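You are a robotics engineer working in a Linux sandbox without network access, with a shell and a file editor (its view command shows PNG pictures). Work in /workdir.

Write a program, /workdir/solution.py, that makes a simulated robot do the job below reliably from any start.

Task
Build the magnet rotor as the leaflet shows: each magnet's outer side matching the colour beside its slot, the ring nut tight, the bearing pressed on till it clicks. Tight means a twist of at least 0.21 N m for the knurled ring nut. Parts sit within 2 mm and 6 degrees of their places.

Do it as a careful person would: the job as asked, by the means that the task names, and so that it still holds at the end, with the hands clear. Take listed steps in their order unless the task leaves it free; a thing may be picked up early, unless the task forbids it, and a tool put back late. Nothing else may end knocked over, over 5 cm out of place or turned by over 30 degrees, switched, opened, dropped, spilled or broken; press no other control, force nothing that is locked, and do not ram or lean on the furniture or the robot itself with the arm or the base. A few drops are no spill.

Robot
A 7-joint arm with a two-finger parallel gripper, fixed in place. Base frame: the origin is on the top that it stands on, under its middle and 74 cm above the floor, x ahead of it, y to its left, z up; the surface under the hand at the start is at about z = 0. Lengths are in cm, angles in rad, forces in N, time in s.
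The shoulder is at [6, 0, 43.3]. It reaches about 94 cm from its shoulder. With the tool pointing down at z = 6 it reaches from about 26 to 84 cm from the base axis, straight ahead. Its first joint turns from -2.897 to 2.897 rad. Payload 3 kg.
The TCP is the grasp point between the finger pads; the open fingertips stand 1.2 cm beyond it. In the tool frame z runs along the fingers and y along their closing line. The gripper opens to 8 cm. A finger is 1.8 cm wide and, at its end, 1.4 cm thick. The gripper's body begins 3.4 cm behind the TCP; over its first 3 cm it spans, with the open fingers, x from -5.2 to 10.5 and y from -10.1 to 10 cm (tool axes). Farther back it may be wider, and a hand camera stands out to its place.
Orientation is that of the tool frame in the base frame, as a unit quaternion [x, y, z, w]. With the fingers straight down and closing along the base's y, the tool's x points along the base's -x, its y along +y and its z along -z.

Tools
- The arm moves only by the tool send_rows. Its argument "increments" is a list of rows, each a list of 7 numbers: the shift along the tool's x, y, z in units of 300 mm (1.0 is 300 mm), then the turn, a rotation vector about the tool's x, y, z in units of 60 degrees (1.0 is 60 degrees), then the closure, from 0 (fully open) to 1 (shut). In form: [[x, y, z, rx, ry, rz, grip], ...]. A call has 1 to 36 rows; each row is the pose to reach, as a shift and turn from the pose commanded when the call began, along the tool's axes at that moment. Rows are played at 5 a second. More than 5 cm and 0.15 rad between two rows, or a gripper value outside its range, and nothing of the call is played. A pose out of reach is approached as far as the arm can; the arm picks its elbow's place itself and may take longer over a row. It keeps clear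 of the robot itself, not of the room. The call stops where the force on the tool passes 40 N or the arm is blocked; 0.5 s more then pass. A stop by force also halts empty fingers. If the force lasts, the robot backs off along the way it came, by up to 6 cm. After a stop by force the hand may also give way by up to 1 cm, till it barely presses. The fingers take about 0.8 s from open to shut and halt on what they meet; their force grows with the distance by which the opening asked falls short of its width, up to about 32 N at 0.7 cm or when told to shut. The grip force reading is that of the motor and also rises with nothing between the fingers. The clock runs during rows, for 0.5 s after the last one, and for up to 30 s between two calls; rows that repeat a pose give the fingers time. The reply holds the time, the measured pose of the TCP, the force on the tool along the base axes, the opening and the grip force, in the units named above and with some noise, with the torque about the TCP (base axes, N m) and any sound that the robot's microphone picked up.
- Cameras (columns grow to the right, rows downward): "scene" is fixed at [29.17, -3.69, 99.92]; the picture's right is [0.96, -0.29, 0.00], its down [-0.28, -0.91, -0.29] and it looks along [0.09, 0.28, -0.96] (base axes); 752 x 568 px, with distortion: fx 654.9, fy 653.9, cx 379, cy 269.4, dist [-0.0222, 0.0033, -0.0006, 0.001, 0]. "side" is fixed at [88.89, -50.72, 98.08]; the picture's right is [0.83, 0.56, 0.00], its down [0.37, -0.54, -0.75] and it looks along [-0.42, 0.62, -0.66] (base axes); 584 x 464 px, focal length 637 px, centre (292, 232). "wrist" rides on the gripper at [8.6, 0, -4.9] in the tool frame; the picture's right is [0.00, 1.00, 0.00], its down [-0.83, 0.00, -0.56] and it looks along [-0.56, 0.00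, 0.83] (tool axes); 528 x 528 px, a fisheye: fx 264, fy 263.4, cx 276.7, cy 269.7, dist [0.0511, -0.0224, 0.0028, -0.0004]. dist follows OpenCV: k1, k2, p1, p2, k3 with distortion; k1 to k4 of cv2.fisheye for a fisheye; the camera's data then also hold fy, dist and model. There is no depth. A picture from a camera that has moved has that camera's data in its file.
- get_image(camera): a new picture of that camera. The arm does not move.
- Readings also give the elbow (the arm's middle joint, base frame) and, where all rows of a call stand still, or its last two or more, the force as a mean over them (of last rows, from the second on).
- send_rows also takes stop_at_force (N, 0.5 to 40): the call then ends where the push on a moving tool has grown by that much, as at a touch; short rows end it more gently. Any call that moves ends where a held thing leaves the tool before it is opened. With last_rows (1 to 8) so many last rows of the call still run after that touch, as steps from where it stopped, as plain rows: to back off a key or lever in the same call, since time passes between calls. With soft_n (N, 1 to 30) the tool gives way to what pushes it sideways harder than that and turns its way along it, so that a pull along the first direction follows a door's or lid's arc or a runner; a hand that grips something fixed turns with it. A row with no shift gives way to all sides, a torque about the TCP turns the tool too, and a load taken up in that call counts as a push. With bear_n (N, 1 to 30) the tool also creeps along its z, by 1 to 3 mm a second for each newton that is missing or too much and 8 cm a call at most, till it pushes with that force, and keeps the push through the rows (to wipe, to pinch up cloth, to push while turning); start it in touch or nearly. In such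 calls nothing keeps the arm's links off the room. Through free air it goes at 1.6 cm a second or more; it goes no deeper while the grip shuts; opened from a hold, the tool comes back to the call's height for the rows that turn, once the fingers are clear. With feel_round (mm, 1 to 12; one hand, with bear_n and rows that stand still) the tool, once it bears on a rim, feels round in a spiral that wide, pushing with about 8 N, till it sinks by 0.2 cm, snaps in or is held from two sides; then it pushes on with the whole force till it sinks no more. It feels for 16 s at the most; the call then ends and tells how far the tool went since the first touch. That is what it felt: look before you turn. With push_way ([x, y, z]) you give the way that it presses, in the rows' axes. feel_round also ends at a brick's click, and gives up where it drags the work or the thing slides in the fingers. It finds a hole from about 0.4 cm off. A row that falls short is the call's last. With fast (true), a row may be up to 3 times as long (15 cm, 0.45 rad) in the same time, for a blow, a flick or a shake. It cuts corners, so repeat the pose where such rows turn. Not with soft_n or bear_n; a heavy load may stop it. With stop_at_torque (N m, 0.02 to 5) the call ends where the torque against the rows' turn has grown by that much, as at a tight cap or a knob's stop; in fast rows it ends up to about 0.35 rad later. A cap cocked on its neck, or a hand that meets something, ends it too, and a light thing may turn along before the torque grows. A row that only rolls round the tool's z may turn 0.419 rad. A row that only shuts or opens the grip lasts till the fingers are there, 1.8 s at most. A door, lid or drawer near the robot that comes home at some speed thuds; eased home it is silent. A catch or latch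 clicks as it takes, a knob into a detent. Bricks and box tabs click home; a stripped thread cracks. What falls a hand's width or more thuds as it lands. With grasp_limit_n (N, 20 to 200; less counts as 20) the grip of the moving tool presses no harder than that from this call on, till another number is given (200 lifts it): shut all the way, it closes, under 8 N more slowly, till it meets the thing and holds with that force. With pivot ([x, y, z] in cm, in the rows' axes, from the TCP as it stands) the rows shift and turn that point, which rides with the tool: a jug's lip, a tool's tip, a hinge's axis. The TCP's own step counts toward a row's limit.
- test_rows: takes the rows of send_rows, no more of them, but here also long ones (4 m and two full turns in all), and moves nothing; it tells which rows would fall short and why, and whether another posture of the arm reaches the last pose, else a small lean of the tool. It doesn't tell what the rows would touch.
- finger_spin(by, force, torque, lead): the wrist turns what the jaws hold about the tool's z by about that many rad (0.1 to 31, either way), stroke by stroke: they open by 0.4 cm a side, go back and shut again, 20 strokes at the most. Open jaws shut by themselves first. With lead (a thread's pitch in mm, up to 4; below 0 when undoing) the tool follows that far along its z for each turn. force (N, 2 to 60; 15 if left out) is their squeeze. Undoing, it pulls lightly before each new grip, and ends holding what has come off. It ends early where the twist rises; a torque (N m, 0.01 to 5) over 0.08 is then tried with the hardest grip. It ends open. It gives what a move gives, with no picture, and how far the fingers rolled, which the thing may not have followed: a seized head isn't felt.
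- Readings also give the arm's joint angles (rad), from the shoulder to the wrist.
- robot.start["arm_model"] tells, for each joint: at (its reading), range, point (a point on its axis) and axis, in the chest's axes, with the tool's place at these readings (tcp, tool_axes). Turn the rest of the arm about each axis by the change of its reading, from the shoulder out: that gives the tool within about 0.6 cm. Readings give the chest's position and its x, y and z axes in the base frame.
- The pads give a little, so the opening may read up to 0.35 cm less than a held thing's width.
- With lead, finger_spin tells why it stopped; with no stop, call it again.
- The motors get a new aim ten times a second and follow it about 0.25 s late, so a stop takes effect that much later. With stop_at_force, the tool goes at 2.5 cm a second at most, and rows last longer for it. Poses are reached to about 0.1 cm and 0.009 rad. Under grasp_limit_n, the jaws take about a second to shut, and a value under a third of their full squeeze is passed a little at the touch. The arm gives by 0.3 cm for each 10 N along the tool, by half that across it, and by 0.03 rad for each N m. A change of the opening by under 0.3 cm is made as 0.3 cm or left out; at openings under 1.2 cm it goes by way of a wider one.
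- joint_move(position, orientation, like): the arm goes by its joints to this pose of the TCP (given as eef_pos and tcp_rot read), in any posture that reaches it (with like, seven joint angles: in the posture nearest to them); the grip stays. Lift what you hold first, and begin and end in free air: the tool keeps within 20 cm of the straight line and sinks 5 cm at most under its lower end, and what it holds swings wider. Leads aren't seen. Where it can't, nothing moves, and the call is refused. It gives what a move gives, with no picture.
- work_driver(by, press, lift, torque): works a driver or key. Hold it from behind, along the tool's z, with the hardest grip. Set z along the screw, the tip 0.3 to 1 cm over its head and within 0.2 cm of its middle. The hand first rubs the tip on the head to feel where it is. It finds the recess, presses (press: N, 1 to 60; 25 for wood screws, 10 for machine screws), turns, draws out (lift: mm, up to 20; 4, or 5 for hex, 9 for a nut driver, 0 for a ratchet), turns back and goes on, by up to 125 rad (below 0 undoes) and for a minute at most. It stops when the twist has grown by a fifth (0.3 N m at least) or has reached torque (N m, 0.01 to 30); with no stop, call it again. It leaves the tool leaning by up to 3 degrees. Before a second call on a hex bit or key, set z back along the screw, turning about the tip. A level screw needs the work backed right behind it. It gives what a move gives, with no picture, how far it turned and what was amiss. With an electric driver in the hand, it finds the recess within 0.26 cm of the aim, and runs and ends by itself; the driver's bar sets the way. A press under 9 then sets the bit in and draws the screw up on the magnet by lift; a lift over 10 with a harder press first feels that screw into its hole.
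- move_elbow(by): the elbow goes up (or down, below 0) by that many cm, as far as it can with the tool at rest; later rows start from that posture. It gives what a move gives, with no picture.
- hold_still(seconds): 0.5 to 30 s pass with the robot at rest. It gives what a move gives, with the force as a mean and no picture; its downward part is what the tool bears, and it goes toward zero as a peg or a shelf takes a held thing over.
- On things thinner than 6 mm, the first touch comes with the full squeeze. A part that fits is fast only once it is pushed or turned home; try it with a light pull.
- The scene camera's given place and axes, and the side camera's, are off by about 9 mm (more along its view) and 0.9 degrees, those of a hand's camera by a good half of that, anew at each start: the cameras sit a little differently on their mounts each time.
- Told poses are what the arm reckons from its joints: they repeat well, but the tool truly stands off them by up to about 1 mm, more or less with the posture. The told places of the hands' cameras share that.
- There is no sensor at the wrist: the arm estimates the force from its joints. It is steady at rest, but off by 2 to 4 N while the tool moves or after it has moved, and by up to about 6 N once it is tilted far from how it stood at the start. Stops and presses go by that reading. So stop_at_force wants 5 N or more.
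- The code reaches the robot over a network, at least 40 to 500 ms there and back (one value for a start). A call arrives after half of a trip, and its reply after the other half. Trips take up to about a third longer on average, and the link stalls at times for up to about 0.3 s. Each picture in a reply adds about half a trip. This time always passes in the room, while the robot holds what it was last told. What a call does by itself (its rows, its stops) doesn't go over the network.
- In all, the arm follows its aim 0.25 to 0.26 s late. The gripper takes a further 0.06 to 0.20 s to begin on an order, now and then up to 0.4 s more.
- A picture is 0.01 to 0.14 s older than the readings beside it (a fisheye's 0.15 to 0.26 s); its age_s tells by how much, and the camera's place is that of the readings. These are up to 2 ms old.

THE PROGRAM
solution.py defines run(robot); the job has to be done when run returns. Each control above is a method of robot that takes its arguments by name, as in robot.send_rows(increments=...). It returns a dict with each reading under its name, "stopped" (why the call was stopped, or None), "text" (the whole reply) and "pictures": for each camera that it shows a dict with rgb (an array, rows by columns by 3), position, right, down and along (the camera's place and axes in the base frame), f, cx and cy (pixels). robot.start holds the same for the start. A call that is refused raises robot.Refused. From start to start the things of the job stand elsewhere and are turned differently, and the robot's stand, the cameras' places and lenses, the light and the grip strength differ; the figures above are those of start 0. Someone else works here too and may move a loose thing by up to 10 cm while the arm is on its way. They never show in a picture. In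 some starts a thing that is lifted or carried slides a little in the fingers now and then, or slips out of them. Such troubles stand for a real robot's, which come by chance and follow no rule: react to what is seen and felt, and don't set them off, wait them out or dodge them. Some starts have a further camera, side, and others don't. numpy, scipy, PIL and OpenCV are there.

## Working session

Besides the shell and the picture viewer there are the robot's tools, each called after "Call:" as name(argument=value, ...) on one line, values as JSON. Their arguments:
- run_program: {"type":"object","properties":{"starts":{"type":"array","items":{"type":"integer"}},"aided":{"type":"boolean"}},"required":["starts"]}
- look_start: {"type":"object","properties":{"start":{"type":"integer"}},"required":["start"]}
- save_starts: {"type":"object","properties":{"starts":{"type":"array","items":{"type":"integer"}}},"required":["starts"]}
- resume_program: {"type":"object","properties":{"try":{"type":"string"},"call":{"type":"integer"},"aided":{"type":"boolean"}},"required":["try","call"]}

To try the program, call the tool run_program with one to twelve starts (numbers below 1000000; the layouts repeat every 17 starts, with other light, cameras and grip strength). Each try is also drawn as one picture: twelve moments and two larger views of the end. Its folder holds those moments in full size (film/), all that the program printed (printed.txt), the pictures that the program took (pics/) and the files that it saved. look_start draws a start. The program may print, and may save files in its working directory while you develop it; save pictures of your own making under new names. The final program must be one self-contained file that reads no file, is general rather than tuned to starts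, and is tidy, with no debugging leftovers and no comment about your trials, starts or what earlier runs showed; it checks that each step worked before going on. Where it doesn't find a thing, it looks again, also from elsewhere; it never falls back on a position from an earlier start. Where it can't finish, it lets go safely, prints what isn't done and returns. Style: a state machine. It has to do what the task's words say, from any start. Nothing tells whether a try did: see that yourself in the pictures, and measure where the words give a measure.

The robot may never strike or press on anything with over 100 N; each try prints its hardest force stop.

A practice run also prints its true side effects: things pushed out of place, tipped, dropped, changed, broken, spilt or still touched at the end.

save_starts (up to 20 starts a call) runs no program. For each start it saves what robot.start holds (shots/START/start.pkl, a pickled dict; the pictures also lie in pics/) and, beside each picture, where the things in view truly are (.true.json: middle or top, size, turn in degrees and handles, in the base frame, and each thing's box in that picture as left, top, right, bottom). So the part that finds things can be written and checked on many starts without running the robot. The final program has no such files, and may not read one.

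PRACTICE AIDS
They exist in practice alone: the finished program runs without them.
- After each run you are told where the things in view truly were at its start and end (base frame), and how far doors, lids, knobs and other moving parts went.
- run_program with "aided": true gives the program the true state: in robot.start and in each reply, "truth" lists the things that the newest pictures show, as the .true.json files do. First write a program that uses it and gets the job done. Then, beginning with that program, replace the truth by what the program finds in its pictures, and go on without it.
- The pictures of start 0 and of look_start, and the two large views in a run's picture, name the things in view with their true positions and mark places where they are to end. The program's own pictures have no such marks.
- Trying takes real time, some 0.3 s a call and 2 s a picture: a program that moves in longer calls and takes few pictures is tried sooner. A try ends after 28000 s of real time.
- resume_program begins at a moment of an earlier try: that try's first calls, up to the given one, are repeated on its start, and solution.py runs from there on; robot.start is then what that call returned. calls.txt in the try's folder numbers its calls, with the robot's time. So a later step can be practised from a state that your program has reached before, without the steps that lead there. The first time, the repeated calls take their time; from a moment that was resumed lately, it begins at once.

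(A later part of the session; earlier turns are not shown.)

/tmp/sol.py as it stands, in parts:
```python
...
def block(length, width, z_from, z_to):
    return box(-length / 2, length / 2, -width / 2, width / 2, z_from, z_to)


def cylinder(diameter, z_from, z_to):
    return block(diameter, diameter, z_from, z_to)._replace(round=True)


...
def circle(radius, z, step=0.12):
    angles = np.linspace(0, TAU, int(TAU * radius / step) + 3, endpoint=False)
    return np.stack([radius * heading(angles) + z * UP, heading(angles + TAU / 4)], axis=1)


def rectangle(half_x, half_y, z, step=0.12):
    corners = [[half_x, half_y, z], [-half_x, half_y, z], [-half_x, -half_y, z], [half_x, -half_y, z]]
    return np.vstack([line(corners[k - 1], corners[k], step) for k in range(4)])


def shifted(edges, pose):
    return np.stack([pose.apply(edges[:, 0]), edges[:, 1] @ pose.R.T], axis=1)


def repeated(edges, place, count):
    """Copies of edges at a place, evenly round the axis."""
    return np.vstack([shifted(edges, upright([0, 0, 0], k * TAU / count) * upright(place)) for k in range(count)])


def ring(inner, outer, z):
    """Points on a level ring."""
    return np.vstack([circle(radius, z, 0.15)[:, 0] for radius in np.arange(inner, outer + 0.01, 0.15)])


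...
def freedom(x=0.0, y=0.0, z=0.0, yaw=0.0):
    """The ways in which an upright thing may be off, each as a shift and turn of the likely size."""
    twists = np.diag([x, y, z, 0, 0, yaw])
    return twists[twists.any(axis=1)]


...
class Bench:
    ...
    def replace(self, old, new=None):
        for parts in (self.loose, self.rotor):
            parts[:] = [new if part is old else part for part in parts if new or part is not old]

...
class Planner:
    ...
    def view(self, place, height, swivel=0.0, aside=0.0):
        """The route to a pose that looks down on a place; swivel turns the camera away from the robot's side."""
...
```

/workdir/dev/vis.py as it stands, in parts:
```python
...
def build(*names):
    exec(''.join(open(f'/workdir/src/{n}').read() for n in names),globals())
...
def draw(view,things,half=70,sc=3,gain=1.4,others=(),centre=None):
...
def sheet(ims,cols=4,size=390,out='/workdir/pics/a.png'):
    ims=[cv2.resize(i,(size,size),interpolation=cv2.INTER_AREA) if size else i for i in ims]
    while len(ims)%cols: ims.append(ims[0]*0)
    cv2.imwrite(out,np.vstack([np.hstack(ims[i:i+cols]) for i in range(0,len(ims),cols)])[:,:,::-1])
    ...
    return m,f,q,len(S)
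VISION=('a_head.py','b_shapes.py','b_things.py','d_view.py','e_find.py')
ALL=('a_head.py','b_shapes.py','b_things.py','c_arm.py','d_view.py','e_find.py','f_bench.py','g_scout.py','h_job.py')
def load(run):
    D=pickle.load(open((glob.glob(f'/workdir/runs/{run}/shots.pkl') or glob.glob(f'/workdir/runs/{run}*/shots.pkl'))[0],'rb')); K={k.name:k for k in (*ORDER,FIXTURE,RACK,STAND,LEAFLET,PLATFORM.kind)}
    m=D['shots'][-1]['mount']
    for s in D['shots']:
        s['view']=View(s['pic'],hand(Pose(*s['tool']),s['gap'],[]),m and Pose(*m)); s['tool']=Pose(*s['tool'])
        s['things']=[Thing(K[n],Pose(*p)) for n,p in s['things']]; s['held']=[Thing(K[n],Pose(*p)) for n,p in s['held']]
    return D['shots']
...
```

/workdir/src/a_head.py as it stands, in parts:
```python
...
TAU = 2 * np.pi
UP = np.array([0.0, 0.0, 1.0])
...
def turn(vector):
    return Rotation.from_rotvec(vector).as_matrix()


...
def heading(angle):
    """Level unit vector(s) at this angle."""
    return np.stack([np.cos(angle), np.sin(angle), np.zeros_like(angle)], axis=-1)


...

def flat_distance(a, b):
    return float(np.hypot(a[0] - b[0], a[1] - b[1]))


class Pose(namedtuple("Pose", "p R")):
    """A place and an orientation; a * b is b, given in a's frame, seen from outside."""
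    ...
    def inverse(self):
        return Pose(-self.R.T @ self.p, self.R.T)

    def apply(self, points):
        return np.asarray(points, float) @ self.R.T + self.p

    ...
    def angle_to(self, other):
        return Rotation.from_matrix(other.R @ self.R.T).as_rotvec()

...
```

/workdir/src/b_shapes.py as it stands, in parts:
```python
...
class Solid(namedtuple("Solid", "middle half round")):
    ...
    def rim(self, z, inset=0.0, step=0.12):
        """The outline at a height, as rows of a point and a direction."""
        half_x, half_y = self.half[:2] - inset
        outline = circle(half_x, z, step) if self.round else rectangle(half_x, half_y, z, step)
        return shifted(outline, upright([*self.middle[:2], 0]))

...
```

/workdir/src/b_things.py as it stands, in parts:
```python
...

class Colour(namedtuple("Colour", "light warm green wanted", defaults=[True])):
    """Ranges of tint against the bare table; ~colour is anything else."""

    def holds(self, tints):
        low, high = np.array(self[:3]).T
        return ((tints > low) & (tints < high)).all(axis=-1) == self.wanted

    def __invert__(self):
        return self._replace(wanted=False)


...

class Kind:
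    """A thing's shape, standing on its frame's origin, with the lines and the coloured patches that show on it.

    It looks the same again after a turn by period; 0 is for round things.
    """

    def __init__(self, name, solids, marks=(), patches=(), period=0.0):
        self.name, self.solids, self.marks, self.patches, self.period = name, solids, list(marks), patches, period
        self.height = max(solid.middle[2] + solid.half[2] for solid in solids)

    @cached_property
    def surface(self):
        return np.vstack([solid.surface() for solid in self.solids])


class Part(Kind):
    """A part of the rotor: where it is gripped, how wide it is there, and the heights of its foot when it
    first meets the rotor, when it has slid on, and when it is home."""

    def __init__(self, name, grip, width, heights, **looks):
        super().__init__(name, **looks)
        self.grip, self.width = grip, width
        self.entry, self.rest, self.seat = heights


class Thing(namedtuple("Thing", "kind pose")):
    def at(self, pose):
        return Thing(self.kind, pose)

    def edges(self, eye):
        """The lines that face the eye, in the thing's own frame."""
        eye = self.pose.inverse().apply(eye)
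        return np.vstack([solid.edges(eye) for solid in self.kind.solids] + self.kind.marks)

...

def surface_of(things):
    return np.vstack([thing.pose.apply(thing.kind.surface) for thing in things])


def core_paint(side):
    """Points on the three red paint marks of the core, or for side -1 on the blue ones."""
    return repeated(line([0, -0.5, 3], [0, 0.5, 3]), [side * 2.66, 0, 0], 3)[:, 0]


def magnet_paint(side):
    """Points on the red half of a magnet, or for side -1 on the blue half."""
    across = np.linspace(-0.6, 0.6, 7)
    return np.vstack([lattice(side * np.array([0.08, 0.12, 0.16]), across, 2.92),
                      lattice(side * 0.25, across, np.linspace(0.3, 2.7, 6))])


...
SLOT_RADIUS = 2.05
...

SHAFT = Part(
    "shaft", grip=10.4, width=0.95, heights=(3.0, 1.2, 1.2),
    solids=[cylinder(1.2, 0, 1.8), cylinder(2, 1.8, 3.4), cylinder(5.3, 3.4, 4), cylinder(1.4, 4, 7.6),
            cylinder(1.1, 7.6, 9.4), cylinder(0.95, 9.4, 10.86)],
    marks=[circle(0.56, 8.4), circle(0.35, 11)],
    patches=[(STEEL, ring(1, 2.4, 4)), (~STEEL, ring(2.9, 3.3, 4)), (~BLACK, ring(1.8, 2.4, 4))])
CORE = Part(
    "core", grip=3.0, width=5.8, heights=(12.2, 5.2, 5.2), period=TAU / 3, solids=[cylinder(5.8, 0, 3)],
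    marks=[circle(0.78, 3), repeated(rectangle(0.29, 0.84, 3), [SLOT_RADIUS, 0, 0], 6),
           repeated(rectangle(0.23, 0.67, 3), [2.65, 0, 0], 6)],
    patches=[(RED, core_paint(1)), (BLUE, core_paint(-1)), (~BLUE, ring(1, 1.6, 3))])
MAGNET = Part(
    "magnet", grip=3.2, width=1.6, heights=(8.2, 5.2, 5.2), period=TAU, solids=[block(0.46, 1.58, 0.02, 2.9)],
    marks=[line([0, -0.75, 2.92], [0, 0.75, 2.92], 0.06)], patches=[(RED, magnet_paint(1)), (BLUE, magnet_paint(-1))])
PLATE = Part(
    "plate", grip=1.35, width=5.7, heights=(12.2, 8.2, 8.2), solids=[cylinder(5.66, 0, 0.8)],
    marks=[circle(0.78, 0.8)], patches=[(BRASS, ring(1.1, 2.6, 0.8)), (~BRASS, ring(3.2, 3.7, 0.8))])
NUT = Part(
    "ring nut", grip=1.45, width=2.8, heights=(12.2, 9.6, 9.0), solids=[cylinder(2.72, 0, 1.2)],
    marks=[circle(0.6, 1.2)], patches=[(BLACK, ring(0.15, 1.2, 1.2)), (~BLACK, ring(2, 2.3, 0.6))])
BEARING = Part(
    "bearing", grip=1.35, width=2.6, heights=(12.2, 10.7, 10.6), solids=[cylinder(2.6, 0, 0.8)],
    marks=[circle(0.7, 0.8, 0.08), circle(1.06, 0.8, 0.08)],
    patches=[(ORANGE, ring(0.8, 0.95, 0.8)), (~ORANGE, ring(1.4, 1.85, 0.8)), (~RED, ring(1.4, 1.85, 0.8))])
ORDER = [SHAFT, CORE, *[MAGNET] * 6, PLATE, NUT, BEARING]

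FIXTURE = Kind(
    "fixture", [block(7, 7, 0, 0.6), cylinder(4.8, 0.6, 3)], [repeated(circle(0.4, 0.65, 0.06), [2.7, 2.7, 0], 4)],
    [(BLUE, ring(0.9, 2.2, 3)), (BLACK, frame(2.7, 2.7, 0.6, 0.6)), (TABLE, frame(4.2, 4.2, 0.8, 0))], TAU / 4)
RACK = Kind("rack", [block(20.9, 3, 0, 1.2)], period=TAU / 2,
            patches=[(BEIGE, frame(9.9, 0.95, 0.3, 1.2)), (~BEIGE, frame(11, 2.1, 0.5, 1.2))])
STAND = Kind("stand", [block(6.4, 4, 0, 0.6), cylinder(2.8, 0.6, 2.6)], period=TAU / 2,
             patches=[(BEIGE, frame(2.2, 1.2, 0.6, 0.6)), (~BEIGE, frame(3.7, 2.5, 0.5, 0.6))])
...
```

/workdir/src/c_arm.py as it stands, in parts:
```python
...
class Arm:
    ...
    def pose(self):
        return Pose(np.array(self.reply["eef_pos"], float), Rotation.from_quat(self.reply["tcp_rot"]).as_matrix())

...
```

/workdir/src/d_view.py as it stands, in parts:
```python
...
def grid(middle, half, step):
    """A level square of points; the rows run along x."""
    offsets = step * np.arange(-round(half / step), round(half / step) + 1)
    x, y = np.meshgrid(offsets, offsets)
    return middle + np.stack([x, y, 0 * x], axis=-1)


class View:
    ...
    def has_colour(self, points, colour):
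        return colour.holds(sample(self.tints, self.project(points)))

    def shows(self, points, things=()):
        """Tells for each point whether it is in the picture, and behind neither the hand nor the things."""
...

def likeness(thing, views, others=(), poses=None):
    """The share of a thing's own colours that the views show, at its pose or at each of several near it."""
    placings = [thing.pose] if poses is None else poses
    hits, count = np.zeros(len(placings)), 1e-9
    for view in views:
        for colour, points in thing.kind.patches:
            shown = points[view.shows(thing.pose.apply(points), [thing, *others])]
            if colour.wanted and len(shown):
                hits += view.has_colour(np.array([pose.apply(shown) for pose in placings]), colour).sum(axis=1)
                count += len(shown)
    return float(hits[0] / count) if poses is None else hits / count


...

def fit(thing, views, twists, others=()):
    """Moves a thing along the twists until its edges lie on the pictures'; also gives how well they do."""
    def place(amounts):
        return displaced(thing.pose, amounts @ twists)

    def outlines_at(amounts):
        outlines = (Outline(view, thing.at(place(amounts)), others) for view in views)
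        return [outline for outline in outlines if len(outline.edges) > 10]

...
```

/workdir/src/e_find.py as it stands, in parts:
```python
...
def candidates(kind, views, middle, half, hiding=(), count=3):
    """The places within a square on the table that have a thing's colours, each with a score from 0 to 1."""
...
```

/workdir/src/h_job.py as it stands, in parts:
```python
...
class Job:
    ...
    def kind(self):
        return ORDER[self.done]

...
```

```bash
cd /workdir && cat > dev/t11.py <<'E'
exec(open('/workdir/dev/vis.py').read()); build(*ALL); np.set_printoptions(precision=2,suppress=True,linewidth=220)
import re
rows=[]
for run in sorted(glob.glob('/workdir/runs/015_*')):
    r=run.split('/')[-1]; L=open(run+'/log.txt').read()
    if 'mount] magnet' not in L: continue
    S=load(r)
    for m in re.finditer(r'\[mount\] magnet (\d)[^\n]*\n((?:    #[^\n]*\n)+)(?!  TROUBLE)',L):
        i=int(re.findall(r'shot (\d+)',L[:m.start()])[-1]); g=max(k for k in range(i) if S[k]['tag'].startswith('grasp'))
        T=[(np.array(p.split(','),float),np.array(f.split(','),float)) for p,f in re.findall(r' p \[(.*?)\] F \[(.*?)\]',m[2])]
        if T[-1][0][2]>10.5 or i-g!=2: continue
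        s=S[i]; core=[t for t in s['things'] if t.kind is CORE][0]; others=[t for t in s['things'] if t is not core]+s['held']
        core=fit(core,[s['view']],freedom(.1,.1,yaw=.04),others)[0]
        slot=min((core.pose.apply(SLOT_RADIUS*heading(k*TAU/6)) for k in range(6)),key=lambda p:flat_distance(p,s['tool'].p))
        prior=S[g]['tool'].inverse()*S[g]['held'][0].pose
        def infit(k,tw):
            t=Thing(MAGNET,S[k]['tool']*prior); R=S[k]['tool'].R; tw=np.array([[*(R@a[:3]),*(R@a[3:])] for a in np.array(tw,float)])
            return S[k]['tool'].inverse()*fit(t,[S[k]['view']],tw,S[k]['things'] if k!=g else [u for u in S[k]['things'] if u.kind is RACK])[0].pose
        X,Y,Z=np.eye(6)[:3]
        a=infit(g+1,[.1*X,.1*Y]); b=infit(g,[.1*X,.1*Y]); c=infit(g+1,[.1*X,.15*Z,.05*Y])
        R=s['tool'].R; p,F=T[-1]; need=R.T@(slot-p)   # where the magnet's axis must be in the tool frame
        inside=flat_distance(s['view'].camera.p,core.pose.p)<8.6
        rows.append([int(r.split('start')[1]),inside,len(T),*need[:2],*prior.p[:2],*a.p[:2],*b.p[:2],*c.p-[0,0,prior.p[2]],*(R.T@F)[:2],*(R.T@(slot-T[0][0]))[:2]])
np.save('/tmp/rows.npy',rows)
E
python dev/t11.py; python - <<'E'
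import numpy as np
np.set_printoptions(precision=2,suppress=True,linewidth=220)
r=np.load('/tmp/rows.npy'); print(len(r))
for ins in (0,1):
    q=r[r[:,1]==ins]; print('inside',ins,len(q),'first-try',np.mean(q[:,2]==1))
    for n,c in (('prior',5),('gate',7),('grasp',9),('gate xyz',11)):
        e=q[:,3:5]-q[:,c:c+2]; print('  ',n,'mean',e.mean(0),'sd',e.std(0))
    print('   z',np.percentile(q[:,13],[0,25,50,75,100]))
    f=q[q[:,2]>1]; print('   failed first: slot - magnet(prior)',(f[:,16:18]-f[:,5:7]).T)
E
```

```text
44
inside 0 21 first-try 0.5238095238095238
   prior mean [-0.04 -0.01] sd [0.05 0.05]
   gate mean [-0.03  0.  ] sd [0.08 0.03]
   grasp mean [ 0.1  -0.01] sd [0.11 0.04]
   gate xyz mean [-0.13  0.  ] sd [0.17 0.03]
   z [-0.35 -0.23 -0.05  0.04  0.24]
   failed first: slot - magnet(prior) [[ 0.26 -0.08  0.03 -0.01  0.03 -0.01 -0.25  0.2  -0.04 -0.02]
 [-0.05 -0.04 -0.03 -0.08 -0.03  0.04  0.03  0.06  0.    0.01]]
inside 1 23 first-try 0.6956521739130435
   prior mean [ 0.   -0.01] sd [0.08 0.04]
   gate mean [ 0.06 -0.  ] sd [0.06 0.03]
   grasp mean [ 0.14 -0.02] sd [0.15 0.05]
   gate xyz mean [-0.09  0.  ] sd [0.16 0.04]
   z [-0.41 -0.25 -0.08 -0.02  0.07]
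   failed first: slot - magnet(prior) [[-0.06 -0.01 -0.12  0.04 -0.08 -0.07  0.01]
 [ 0.01  0.05 -0.07  0.   -0.1  -0.04 -0.05]]
```

```bash
cd /workdir && cat > dev/t12.py <<'E'
exec(open('/workdir/dev/vis.py').read()); build(*ALL); np.set_printoptions(precision=2,suppress=True,linewidth=220)
rows=[]
def tw(R,c,p,*L):
    o=[]
    for n,s in L:
        if n=='p': w=R[:,1]*s; o.append([*np.cross(w,p-c),*w])
        else: o.append([*s*{'x':R[:,0],'y':R[:,1],'z':UP}[n],0,0,0])
    return np.array(o)
for run in sorted(glob.glob('/workdir/runs/015_*')):
    r=run.split('/')[-1]; S=load(r)
    for i,s in enumerate(S):
        if s['tag'].startswith('grasp'): prior=s['tool'].inverse()*s['held'][0].pose; k=0; g=s; continue
        if not s['tag'].startswith('carry'): continue
        k+=1
        if k%2==0: continue
        t=s['held'][0].at(s['tool']*prior); T=s['tool']; out=[]
        def tr(u):
            c=[x for x in u['truth'] or [] if x['name'].split()[-1]==t.kind.name.split()[-1]]
            if not c: return np.zeros(3),0
            c=min(c,key=lambda x:np.linalg.norm(x['centre']-u['tool'].p)); return u['tool'].inverse().apply(c['centre']),c['tilt']
        (a,_),(b,tilt)=tr(g),tr(s)
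        for L in ([('y',.1),('z',1e-4)],[('y',.1),('z',.2)],[('p',.08),('z',.2),('y',.1)]):
            f,q=fit(t,[s['view']],tw(T.R,T.p,t.pose.p,*L),s['things']); d=T.R.T@(f.pose.p-t.pose.p)
            out+=[q,d[0],d[2],np.degrees((T.R.T@t.pose.angle_to(f.pose))[1])]
        rows.append((t.kind.name,r[9:],i,b[2]-a[2],tilt,*out))
pickle.dump(rows,open('/tmp/rows.pkl','wb'))
E
python dev/t12.py; python - <<'E'
import numpy as np,pickle
np.set_printoptions(precision=2,suppress=True,linewidth=220)
R=pickle.load(open('/tmp/rows.pkl','rb'))
for k in ('shaft','core','magnet','plate','ring nut','bearing'):
    r=[x for x in R if x[0]==k]; odd=[x for x in r if abs(x[3])>0.14 or x[4]>=2]; n=np.array([x[5:] for x in r if x not in odd])
    print(k,len(n),'q0',n[:,0].mean().round(2),'gain z',np.percentile(n[:,4]-n[:,0],[50,90,100]),'dz',n[:,6].mean().round(2),n[:,6].std().round(2),'gain p',np.percentile(n[:,8]-n[:,4],[50,90,100]),'pitch',n[:,11].mean().round(1),n[:,11].std().round(1),'dx',n[:,9].mean().round(2),n[:,9].std().round(2))
    for x in odd[:6]: print('    ',x[1:3],f'true dz {x[3]:.2f} tilt {x[4]}',np.array(x[5:]).reshape(3,4).tolist().__class__ and np.array(x[5:])[[0,4,6,8,9,10,11]])
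E
```

```text
shaft 12 q0 0.54 gain z [0.02 0.05 0.16] dz -0.01 0.05 gain p [0.01 0.06 0.07] pitch 0.2 0.4 dx 0.04 0.08
     ('6', 16) true dz -0.16 tilt 3 [ 0.42  0.41 -0.03  0.51  0.16  0.26  0.9 ]
     ('7', 14) true dz -0.02 tilt 3 [ 0.46  0.43  0.07  0.54  0.51 -0.03  2.8 ]
core 10 q0 0.6 gain z [0.02 0.05 0.08] dz -0.0 0.02 gain p [0.01 0.03 0.03] pitch -0.2 0.3 dx -0.01 0.01
magnet 72 q0 0.69 gain z [0.04 0.25 0.44] dz -0.07 0.06 gain p [0.04 0.12 0.18] pitch 0.8 1.6 dx 0.05 0.09
     ('11', 33) true dz 0.22 tilt 0 [0.67 0.86 0.16 0.86 0.02 0.15 0.36]
     ('12', 61) true dz -0.08 tilt 2 [ 0.56  0.64 -0.05  0.78 -0.12 -0.04 -2.18]
     ('12', 63) true dz -0.02 tilt 2 [ 0.57  0.67 -0.05  0.8  -0.12 -0.04 -2.18]
     ('2', 67) true dz -0.02 tilt 3 [ 0.67  0.72 -0.1   0.64 -0.12 -0.14 -2.21]
     ('3', 47) true dz 0.18 tilt 0 [0.54 0.8  0.09 0.77 0.01 0.09 0.12]
     ('5', 50) true dz 0.25 tilt 0 [0.37 0.74 0.25 0.74 0.01 0.25 0.14]
plate 6 q0 0.55 gain z [0.04 0.29 0.37] dz 0.01 0.05 gain p [0.01 0.05 0.06] pitch -0.2 0.6 dx -0.01 0.02
ring nut 6 q0 0.53 gain z [0.02 0.12 0.16] dz -0.02 0.05 gain p [0.11 0.14 0.14] pitch 0.9 2.4 dx 0.02 0.06
bearing 5 q0 0.47 gain z [0.18 0.23 0.24] dz -0.07 0.03 gain p [0.01 0.02 0.03] pitch 0.2 1.0 dx 0.0 0.02
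```

```bash
cd /workdir && cp -r src /tmp/src_015 && cat > /tmp/ed.py <<'E'
def sub(f,a,b):
    f='/workdir/src/'+f; s=open(f).read(); assert s.count(a)==1,(f,a,s.count(a)); open(f,'w').write(s.replace(a,b))
def between(f,a,b,new):
    f='/workdir/src/'+f; s=open(f).read(); i=s.index(a); j=s.index(b,i) if b else len(s); open(f,'w').write(s[:i]+new+s[j:])
E
python - <<'E'
exec(open('/tmp/ed.py').read())
sub('a_head.py','''def flat_distance(a, b):''','''def turn_between(a, b):
    """The shortest turn, as a vector, that takes one unit vector to another."""
    axis = np.cross(a, b)
    return axis * np.arctan2(np.linalg.norm(axis), a @ b) / (np.linalg.norm(axis) + 1e-12)


def flat_distance(a, b):''')
T='b_things.py'
between(T,'class Colour(','class Kind:','''class Colour(namedtuple("Colour", "ranges wanted")):
    """Ranges of tint against the bare table; a | b is either of two colours, ~a is anything but a."""

    def holds(self, tints):
        inside = [((tints > low) & (tints < high)).all(axis=-1) for low, high in self.ranges]
        return np.any(inside, axis=0) == self.wanted

    def __or__(self, other):
        return Colour(self.ranges + other.ranges, True)

    def __invert__(self):
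        return Colour(self.ranges, not self.wanted)


def tint(light, warm, green):
    return Colour([np.transpose([light, warm, green])], True)


TABLE = tint((-0.5, 0.3), (-0.15, 0.07), (-0.09, 0.09))
STEEL = tint((-0.45, 0.8), (0.055, 0.22), (-0.08, 0.05))
BLACK = tint((-4, -0.52), (-0.35, 0.45), (-0.25, 0.2))
BRASS = tint((-0.7, 1.1), (0.55, 1.8), (0.08, 0.5))
ORANGE = tint((-1.1, 0.8), (0.36, 2.2), (-0.28, 0.06))
RED = tint((-1.3, 0.7), (0.35, 2.8), (-1.2, -0.17))
BLUE = tint((-1.3, 0.7), (-2.2, -0.33), (-0.45, 0.12))
BEIGE = tint((0.15, 1.0), (0.19, 0.45), (-0.08, 0.07))
PAPER = tint((0.55, 2.5), (-0.1, 0.33), (-0.12, 0.1))


''')
between(T,'class Part(Kind):','    def edges(self, eye):\n        """The lines that face','''Fallen = namedtuple("Fallen", "colour grip width tilts")


class Part(Kind):
    """A part of the rotor: where it is gripped, how wide it is there, and the heights of its foot when it
    first meets the rotor, when it has slid on, and when it is home.

    fallen is for when it lies anyhow: its colour from all sides, where it is gripped then and how wide it is
    there, and the tilts, best first, at which it is let go to stand it up. Either end of a reversible part may be up.
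    """

    def __init__(self, name, grip, width, heights, fallen, reversible=True, **looks):
        super().__init__(name, **looks)
        self.grip, self.width, self.fallen, self.reversible = grip, width, fallen, reversible
        self.entry, self.rest, self.seat = heights


class Thing(namedtuple("Thing", "kind pose")):
    def at(self, pose):
        return Thing(self.kind, pose)

    @property
    def centre(self):
        return self.pose.apply(self.kind.height / 2 * UP)

    @property
    def lowest(self):
        return self.pose.apply(self.kind.rims)[:, 2].min()

    @property
    def stands(self):
        return self.pose.R[2, 2] > 0.999

    def turned(self, vector):
        return self.at(self.pose.turned(vector, self.centre))

    def reversed(self):
        return self.turned(np.pi * self.pose.R[:, 0])

''')
sub(T,'''        return np.vstack([solid.surface() for solid in self.solids])
''','''        return np.vstack([solid.surface() for solid in self.solids])

    @cached_property
    def rims(self):
        return np.vstack([solid.rim(solid.middle[2] + side * solid.half[2], step=0.3)[:, 0]
                          for solid in self.solids for side in (-1, 1)])
''')
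sub(T,'''def surface_of(things):''','''class Backdrop(Thing):
    """A thing that could be taken for whatever stands in front of it, and so hides that too."""

    def blocks(self, eye, points):
        return super().blocks(eye, eye + (points - eye) * eye[2] / np.maximum(eye[2] - points[..., 2:], 1.0))


def surface_of(things):''')
between(T,'SHAFT = Part(','ORDER = ','''SHAFT = Part(
    "shaft", grip=10.4, width=0.95, heights=(3.0, 1.2, 1.2), fallen=Fallen(~TABLE, 5.9, 1.4, [0]), reversible=False,
    solids=[cylinder(1.2, 0, 1.8), cylinder(2, 1.8, 3.4), cylinder(5.3, 3.4, 4), cylinder(1.4, 4, 7.6),
            cylinder(1.1, 7.6, 9.4), cylinder(0.95, 9.4, 10.86)],
    marks=[circle(0.56, 8.4), circle(0.35, 11)],
    patches=[(STEEL, ring(1, 2.4, 4)), (~STEEL, ring(2.9, 3.3, 4)), (~BLACK, ring(1.8, 2.4, 4))])
CORE = Part(
    "core", grip=3.0, width=5.8, heights=(12.2, 5.2, 5.2), fallen=Fallen(~TABLE, 1.5, 5.8, [0, 0.25, 0.45, 1.75]),
    reversible=False, period=TAU / 3, solids=[cylinder(5.8, 0, 3)],
    marks=[circle(0.78, 3), repeated(rectangle(0.29, 0.84, 3), [SLOT_RADIUS, 0, 0], 6),
           repeated(rectangle(0.23, 0.67, 3), [2.65, 0, 0], 6)],
    patches=[(RED, core_paint(1)), (BLUE, core_paint(-1)), (~BLUE, ring(1, 1.6, 3))])
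MAGNET = Part(
    "magnet", grip=3.2, width=1.6, heights=(8.2, 5.2, 5.2), fallen=Fallen(RED | BLUE, 2.4, 1.6, [0]),
    period=TAU, solids=[block(0.46, 1.58, 0.02, 2.9)],
    marks=[shifted(rectangle(1.46, 0.81, 0), Pose(1.46 * UP, turn([0, TAU / 4, 0])))],
    patches=[(RED, magnet_paint(1)), (BLUE, magnet_paint(-1))])
PLATE = Part(
    "plate", grip=1.35, width=5.7, heights=(12.2, 8.2, 8.2), fallen=Fallen(BRASS, 0.4, 5.7, [0, 0.3, 0.6]),
    solids=[cylinder(5.66, 0, 0.8)], marks=[circle(0.78, 0.8)],
    patches=[(BRASS, ring(1.1, 2.6, 0.8)), (~BRASS, ring(3.2, 3.7, 0.8))])
NUT = Part(
    "ring nut", grip=1.45, width=2.8, heights=(12.2, 9.6, 9.0), fallen=Fallen(BLACK, 0.6, 2.8, [0, 0.3, 0.6]),
    solids=[cylinder(2.72, 0, 1.2)], marks=[circle(0.6, 1.2)],
    patches=[(BLACK, ring(0.15, 1.2, 1.2)), (~BLACK, ring(2, 2.3, 0.6))])
BEARING = Part(
    "bearing", grip=1.35, width=2.6, heights=(12.2, 10.7, 10.6), fallen=Fallen(~TABLE, 0.4, 2.6, [0, 0.3, 0.6]),
    solids=[cylinder(2.6, 0, 0.8)], marks=[circle(0.7, 0.8, 0.08), circle(1.06, 0.8, 0.08)],
    patches=[(ORANGE, ring(0.8, 0.95, 0.8)), (~ORANGE, ring(1.4, 1.85, 0.8)), (~RED, ring(1.4, 1.85, 0.8))])
''')
V='d_view.py'
sub(V,'''def likeness(thing, views, others=(), poses=None):
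    """The share of a thing's own colours that the views show, at its pose or at each of several near it."""
    placings = [thing.pose] if poses is None else poses
    hits, count = np.zeros(len(placings)), 1e-9
''','''def likeness(thing, views, others=(), poses=None, unseen=0.0):
    """The share of a thing's own colours that the views show, at its pose or at each of several near it.

    It is unseen where all its patches are hidden.
    """
    placings = [thing.pose] if poses is None else poses
    hits, count = np.full(len(placings), unseen), 1
''')
sub(V,'''def fit(thing, views, twists, others=()):''','''def pivot(thing, point, vector):
    """The twist that turns a thing round a point."""
    return np.r_[np.cross(vector, thing.pose.p - point), vector]


def fit(thing, views, twists, others=()):''')
open('/workdir/src/e_find.py','a').write('''

def confusing(part, things):
    """The things, with those that may show a fallen part's colour as backdrops."""
    plain = (RACK, STAND) if part.fallen.colour.wanted else ()
    return [thing if thing.kind in plain else Backdrop(*thing) for thing in things]


def stray_places(part, views, middle, half, things):
    """Places where the views agree on a blot of a part's colour that no known thing explains, the likeliest first."""
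    colour, size = part.fallen.colour, np.linalg.norm(part.rims[:, :2], axis=1).max()
    outer, found = np.hypot(size, min(part.height / 2, 2)) + 0.8, []
    for z in (0.4, 1.6, 2.8):
        blot = Kind("blot", part.solids, patches=[(colour, ring(0.1, size / 2, z)), (~colour, ring(outer, outer + 0.5, z))])
        found += [(score, thing.pose.p + z * UP)
                  for score, thing in candidates(blot, views, middle, half, confusing(part, things))]
    places = []
    for score, place in sorted(found, key=lambda candidate: -candidate[0]):
        if score > 0.3 and all(flat_distance(place, other) > 4 for other in places):
            places.append(place)
    return places


class Silhouette:
    """A view's rays round a place: where each ends on what is known, and whether it shows a fallen part's colour."""

    def __init__(self, view, part, place, things):
        self.part, self.eye = part, view.camera.p
        reach, distance = 0.6 * np.linalg.norm(np.ptp(part.rims, axis=0)) + 1.2, np.linalg.norm(place - self.eye)
        across = Pose(place, turn(turn_between(UP, (self.eye - place) / distance)))
        targets = across.apply(grid(np.zeros(3), reach, reach / 16))
        ladder = self.eye + (targets - self.eye) * (1 + np.linspace(-reach, reach, 40) / distance)[:, None, None, None]
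        free = view.shows(ladder, things) & (ladder[..., 2] > 0)
        telling = free[0] & ndimage.binary_erosion(view.shows(ladder[0], confusing(part, things)), border_value=1)
        marked = view.has_colour(targets, part.fallen.colour) & telling
        telling &= ndimage.binary_dilation(marked, iterations=4)
        ends = np.take_along_axis(ladder, np.minimum(free.sum(axis=0), 39)[None, ..., None], axis=0)[0]
        self.ends, self.marked = ends[telling], marked[telling]

    def overlap(self, origins, axes):
        """For poses of the part, given as arrays: on how many rays it and the colour both lie, and either does."""
        eye, ends = ((points - origins[:, None]) @ axes for points in (self.eye, self.ends))
        covered = np.any([solid.blocks(eye, ends) for solid in self.part.solids], axis=0)
        return np.array([(covered & self.marked).sum(axis=1), (covered | self.marked).sum(axis=1)])


def silhouette_pose(part, views, place, things):
    """The pose near a place in which a part best fills its colour in all views, and how well, from 0 to 1."""
    silhouettes = [Silhouette(view, part, place, things) for view in views]
    chance, middle = np.random.default_rng(0), part.height * 0.4 * UP
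    centres, turns = place + chance.normal(0, 0.4, (900, 3)), Rotation.from_quat(chance.normal(size=(900, 4)))
    for spread in 0.45 * 0.75 ** np.arange(10):
        axes = turns.as_matrix()
        origins = centres - axes @ middle
        both, either = sum(silhouette.overlap(origins, axes) for silhouette in silhouettes)
        sunk = -(origins[:, 2] + (axes[:, 2] @ part.rims.T).min(axis=1))
        scores = both / (either + 1) - 0.3 * np.maximum(sunk - 0.05, 0)
        best = np.argsort(-scores)[:30]
        parents, change = np.tile(best, 14), spread * chance.normal(size=(420, 6))
        change[:30] = 0
        centres, turns = centres[parents] + change[:, :3], Rotation.from_rotvec(0.7 * change[:, 3:]) * turns[parents]
    return Pose(origins[best[0]], axes[best[0]]), float(scores[best[0]])


def settled(part):
    """The part, levelled where it is all but level."""
    if part.kind.reversible and part.pose.R[2, 2] < 0:
        part = part.reversed()
    heights = part.pose.R[2]
    steepest = np.abs(heights).argmax()
    tilt = turn_between(part.pose.R[:, steepest] * np.sign(heights[steepest]), UP)
    return part.turned(tilt) if np.linalg.norm(tilt) < 0.13 else part


def fallen_part(part, views, place, things):
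    """A part that lies anyhow near a place, or None where the views do not bear one out."""
    pose, overlap = silhouette_pose(part, views, place, things)
    if overlap < 0.4:
        return None
    thing = Thing(part, pose)
    spins = {CORE: np.arange(12) * TAU / 36, MAGNET: [0, np.pi]}.get(part, [0])
    ends = [thing, thing.reversed()] if part is CORE else [settled(thing)]
    thing = max((end.turned(spin * end.pose.R[:, 2]) for end in ends for spin in spins),
                key=lambda guess: likeness(guess, views, things, unseen=0.3))
    twists = np.vstack([freedom(0.1, 0.1, 0.1), *(pivot(thing, thing.centre, 0.05 * axis) for axis in thing.pose.R.T)])
    thing, quality = fit(thing, views, twists, things)
    return settled(thing) if quality > 0.3 else None
''')
E
cat > dev/t13.py <<'E'
exec(open('/workdir/dev/vis.py').read()); build(*ALL); np.set_printoptions(precision=2,suppress=True,linewidth=220)
ims=[]
def test(run,kind,idx,mid,drop=None):
    S=load(run); V=[S[i]['view'] for i in idx]; th=[t for t in S[idx[0]]['things'] if not (drop and t.kind is kind)]
    t0=time.time(); P=stray_places(kind,V,np.array(mid,float),22,th); t1=time.time(); print(run,'places',P,f'{t1-t0:.1f}s')
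    for p in P[:2]:
        pose,ov=silhouette_pose(kind,V,p,th); t2=time.time(); f=fallen_part(kind,V,p,th); print('  ',p,f'ov {ov:.2f} {t2-t1:.1f}s',Thing(kind,pose).centre,pose.R[2],f and (f.centre,f.pose.R[2],round(f.lowest,2),round(fit(f,V,freedom(.01,.01),th)[1],2)))
        for v in V[:4]: ims.append(draw(v,[f or Thing(kind,pose)],45 if kind is not MAGNET else 30,4,1.4,th))
if __name__=='__main__':
    S=load('015_start11'); test('015_start11',MAGNET,[i for i,s in enumerate(S) if s['tag']=='search magnet 7'][:4],[57,44,0])
    test('015_start7',CORE,[21,22,23,26],[33,20,0])
    test('015_start13',BEARING,[94,95],[68,42,0])
    sheet(ims,4,300)
E
python dev/t13.py
```

```text
015_start11 places [array([59.6, 46.4,  1.6])] 1.3s
   [59.6 46.4  1.6] ov 0.93 1.6s [59.57 46.31  1.84] [-1.   -0.01  0.01] (array([59.58, 46.33,  1.61]), array([1., 0., 0.]), np.float64(1.38), 0.87)
015_start7 places [array([35.4, 16.4,  2.8])] 0.8s
   [35.4 16.4  2.8] ov 0.88 2.5s [35.18 16.09  1.49] [-0.   -0.01 -1.  ] (array([35.21, 15.98,  1.49]), array([ 0., -0., -1.]), np.float64(-0.01), 0.68)
015_start13 places [array([68.4, 42.6,  0.4])] 0.6s
   [68.4 42.6  0.4] ov 0.93 1.0s [68.31 42.71  0.92] [-0.12  0.23  0.97] (array([68.28, 42.71,  0.63]), array([-0.23, -0.  ,  0.97]), np.float64(-0.06), 0.73)
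```

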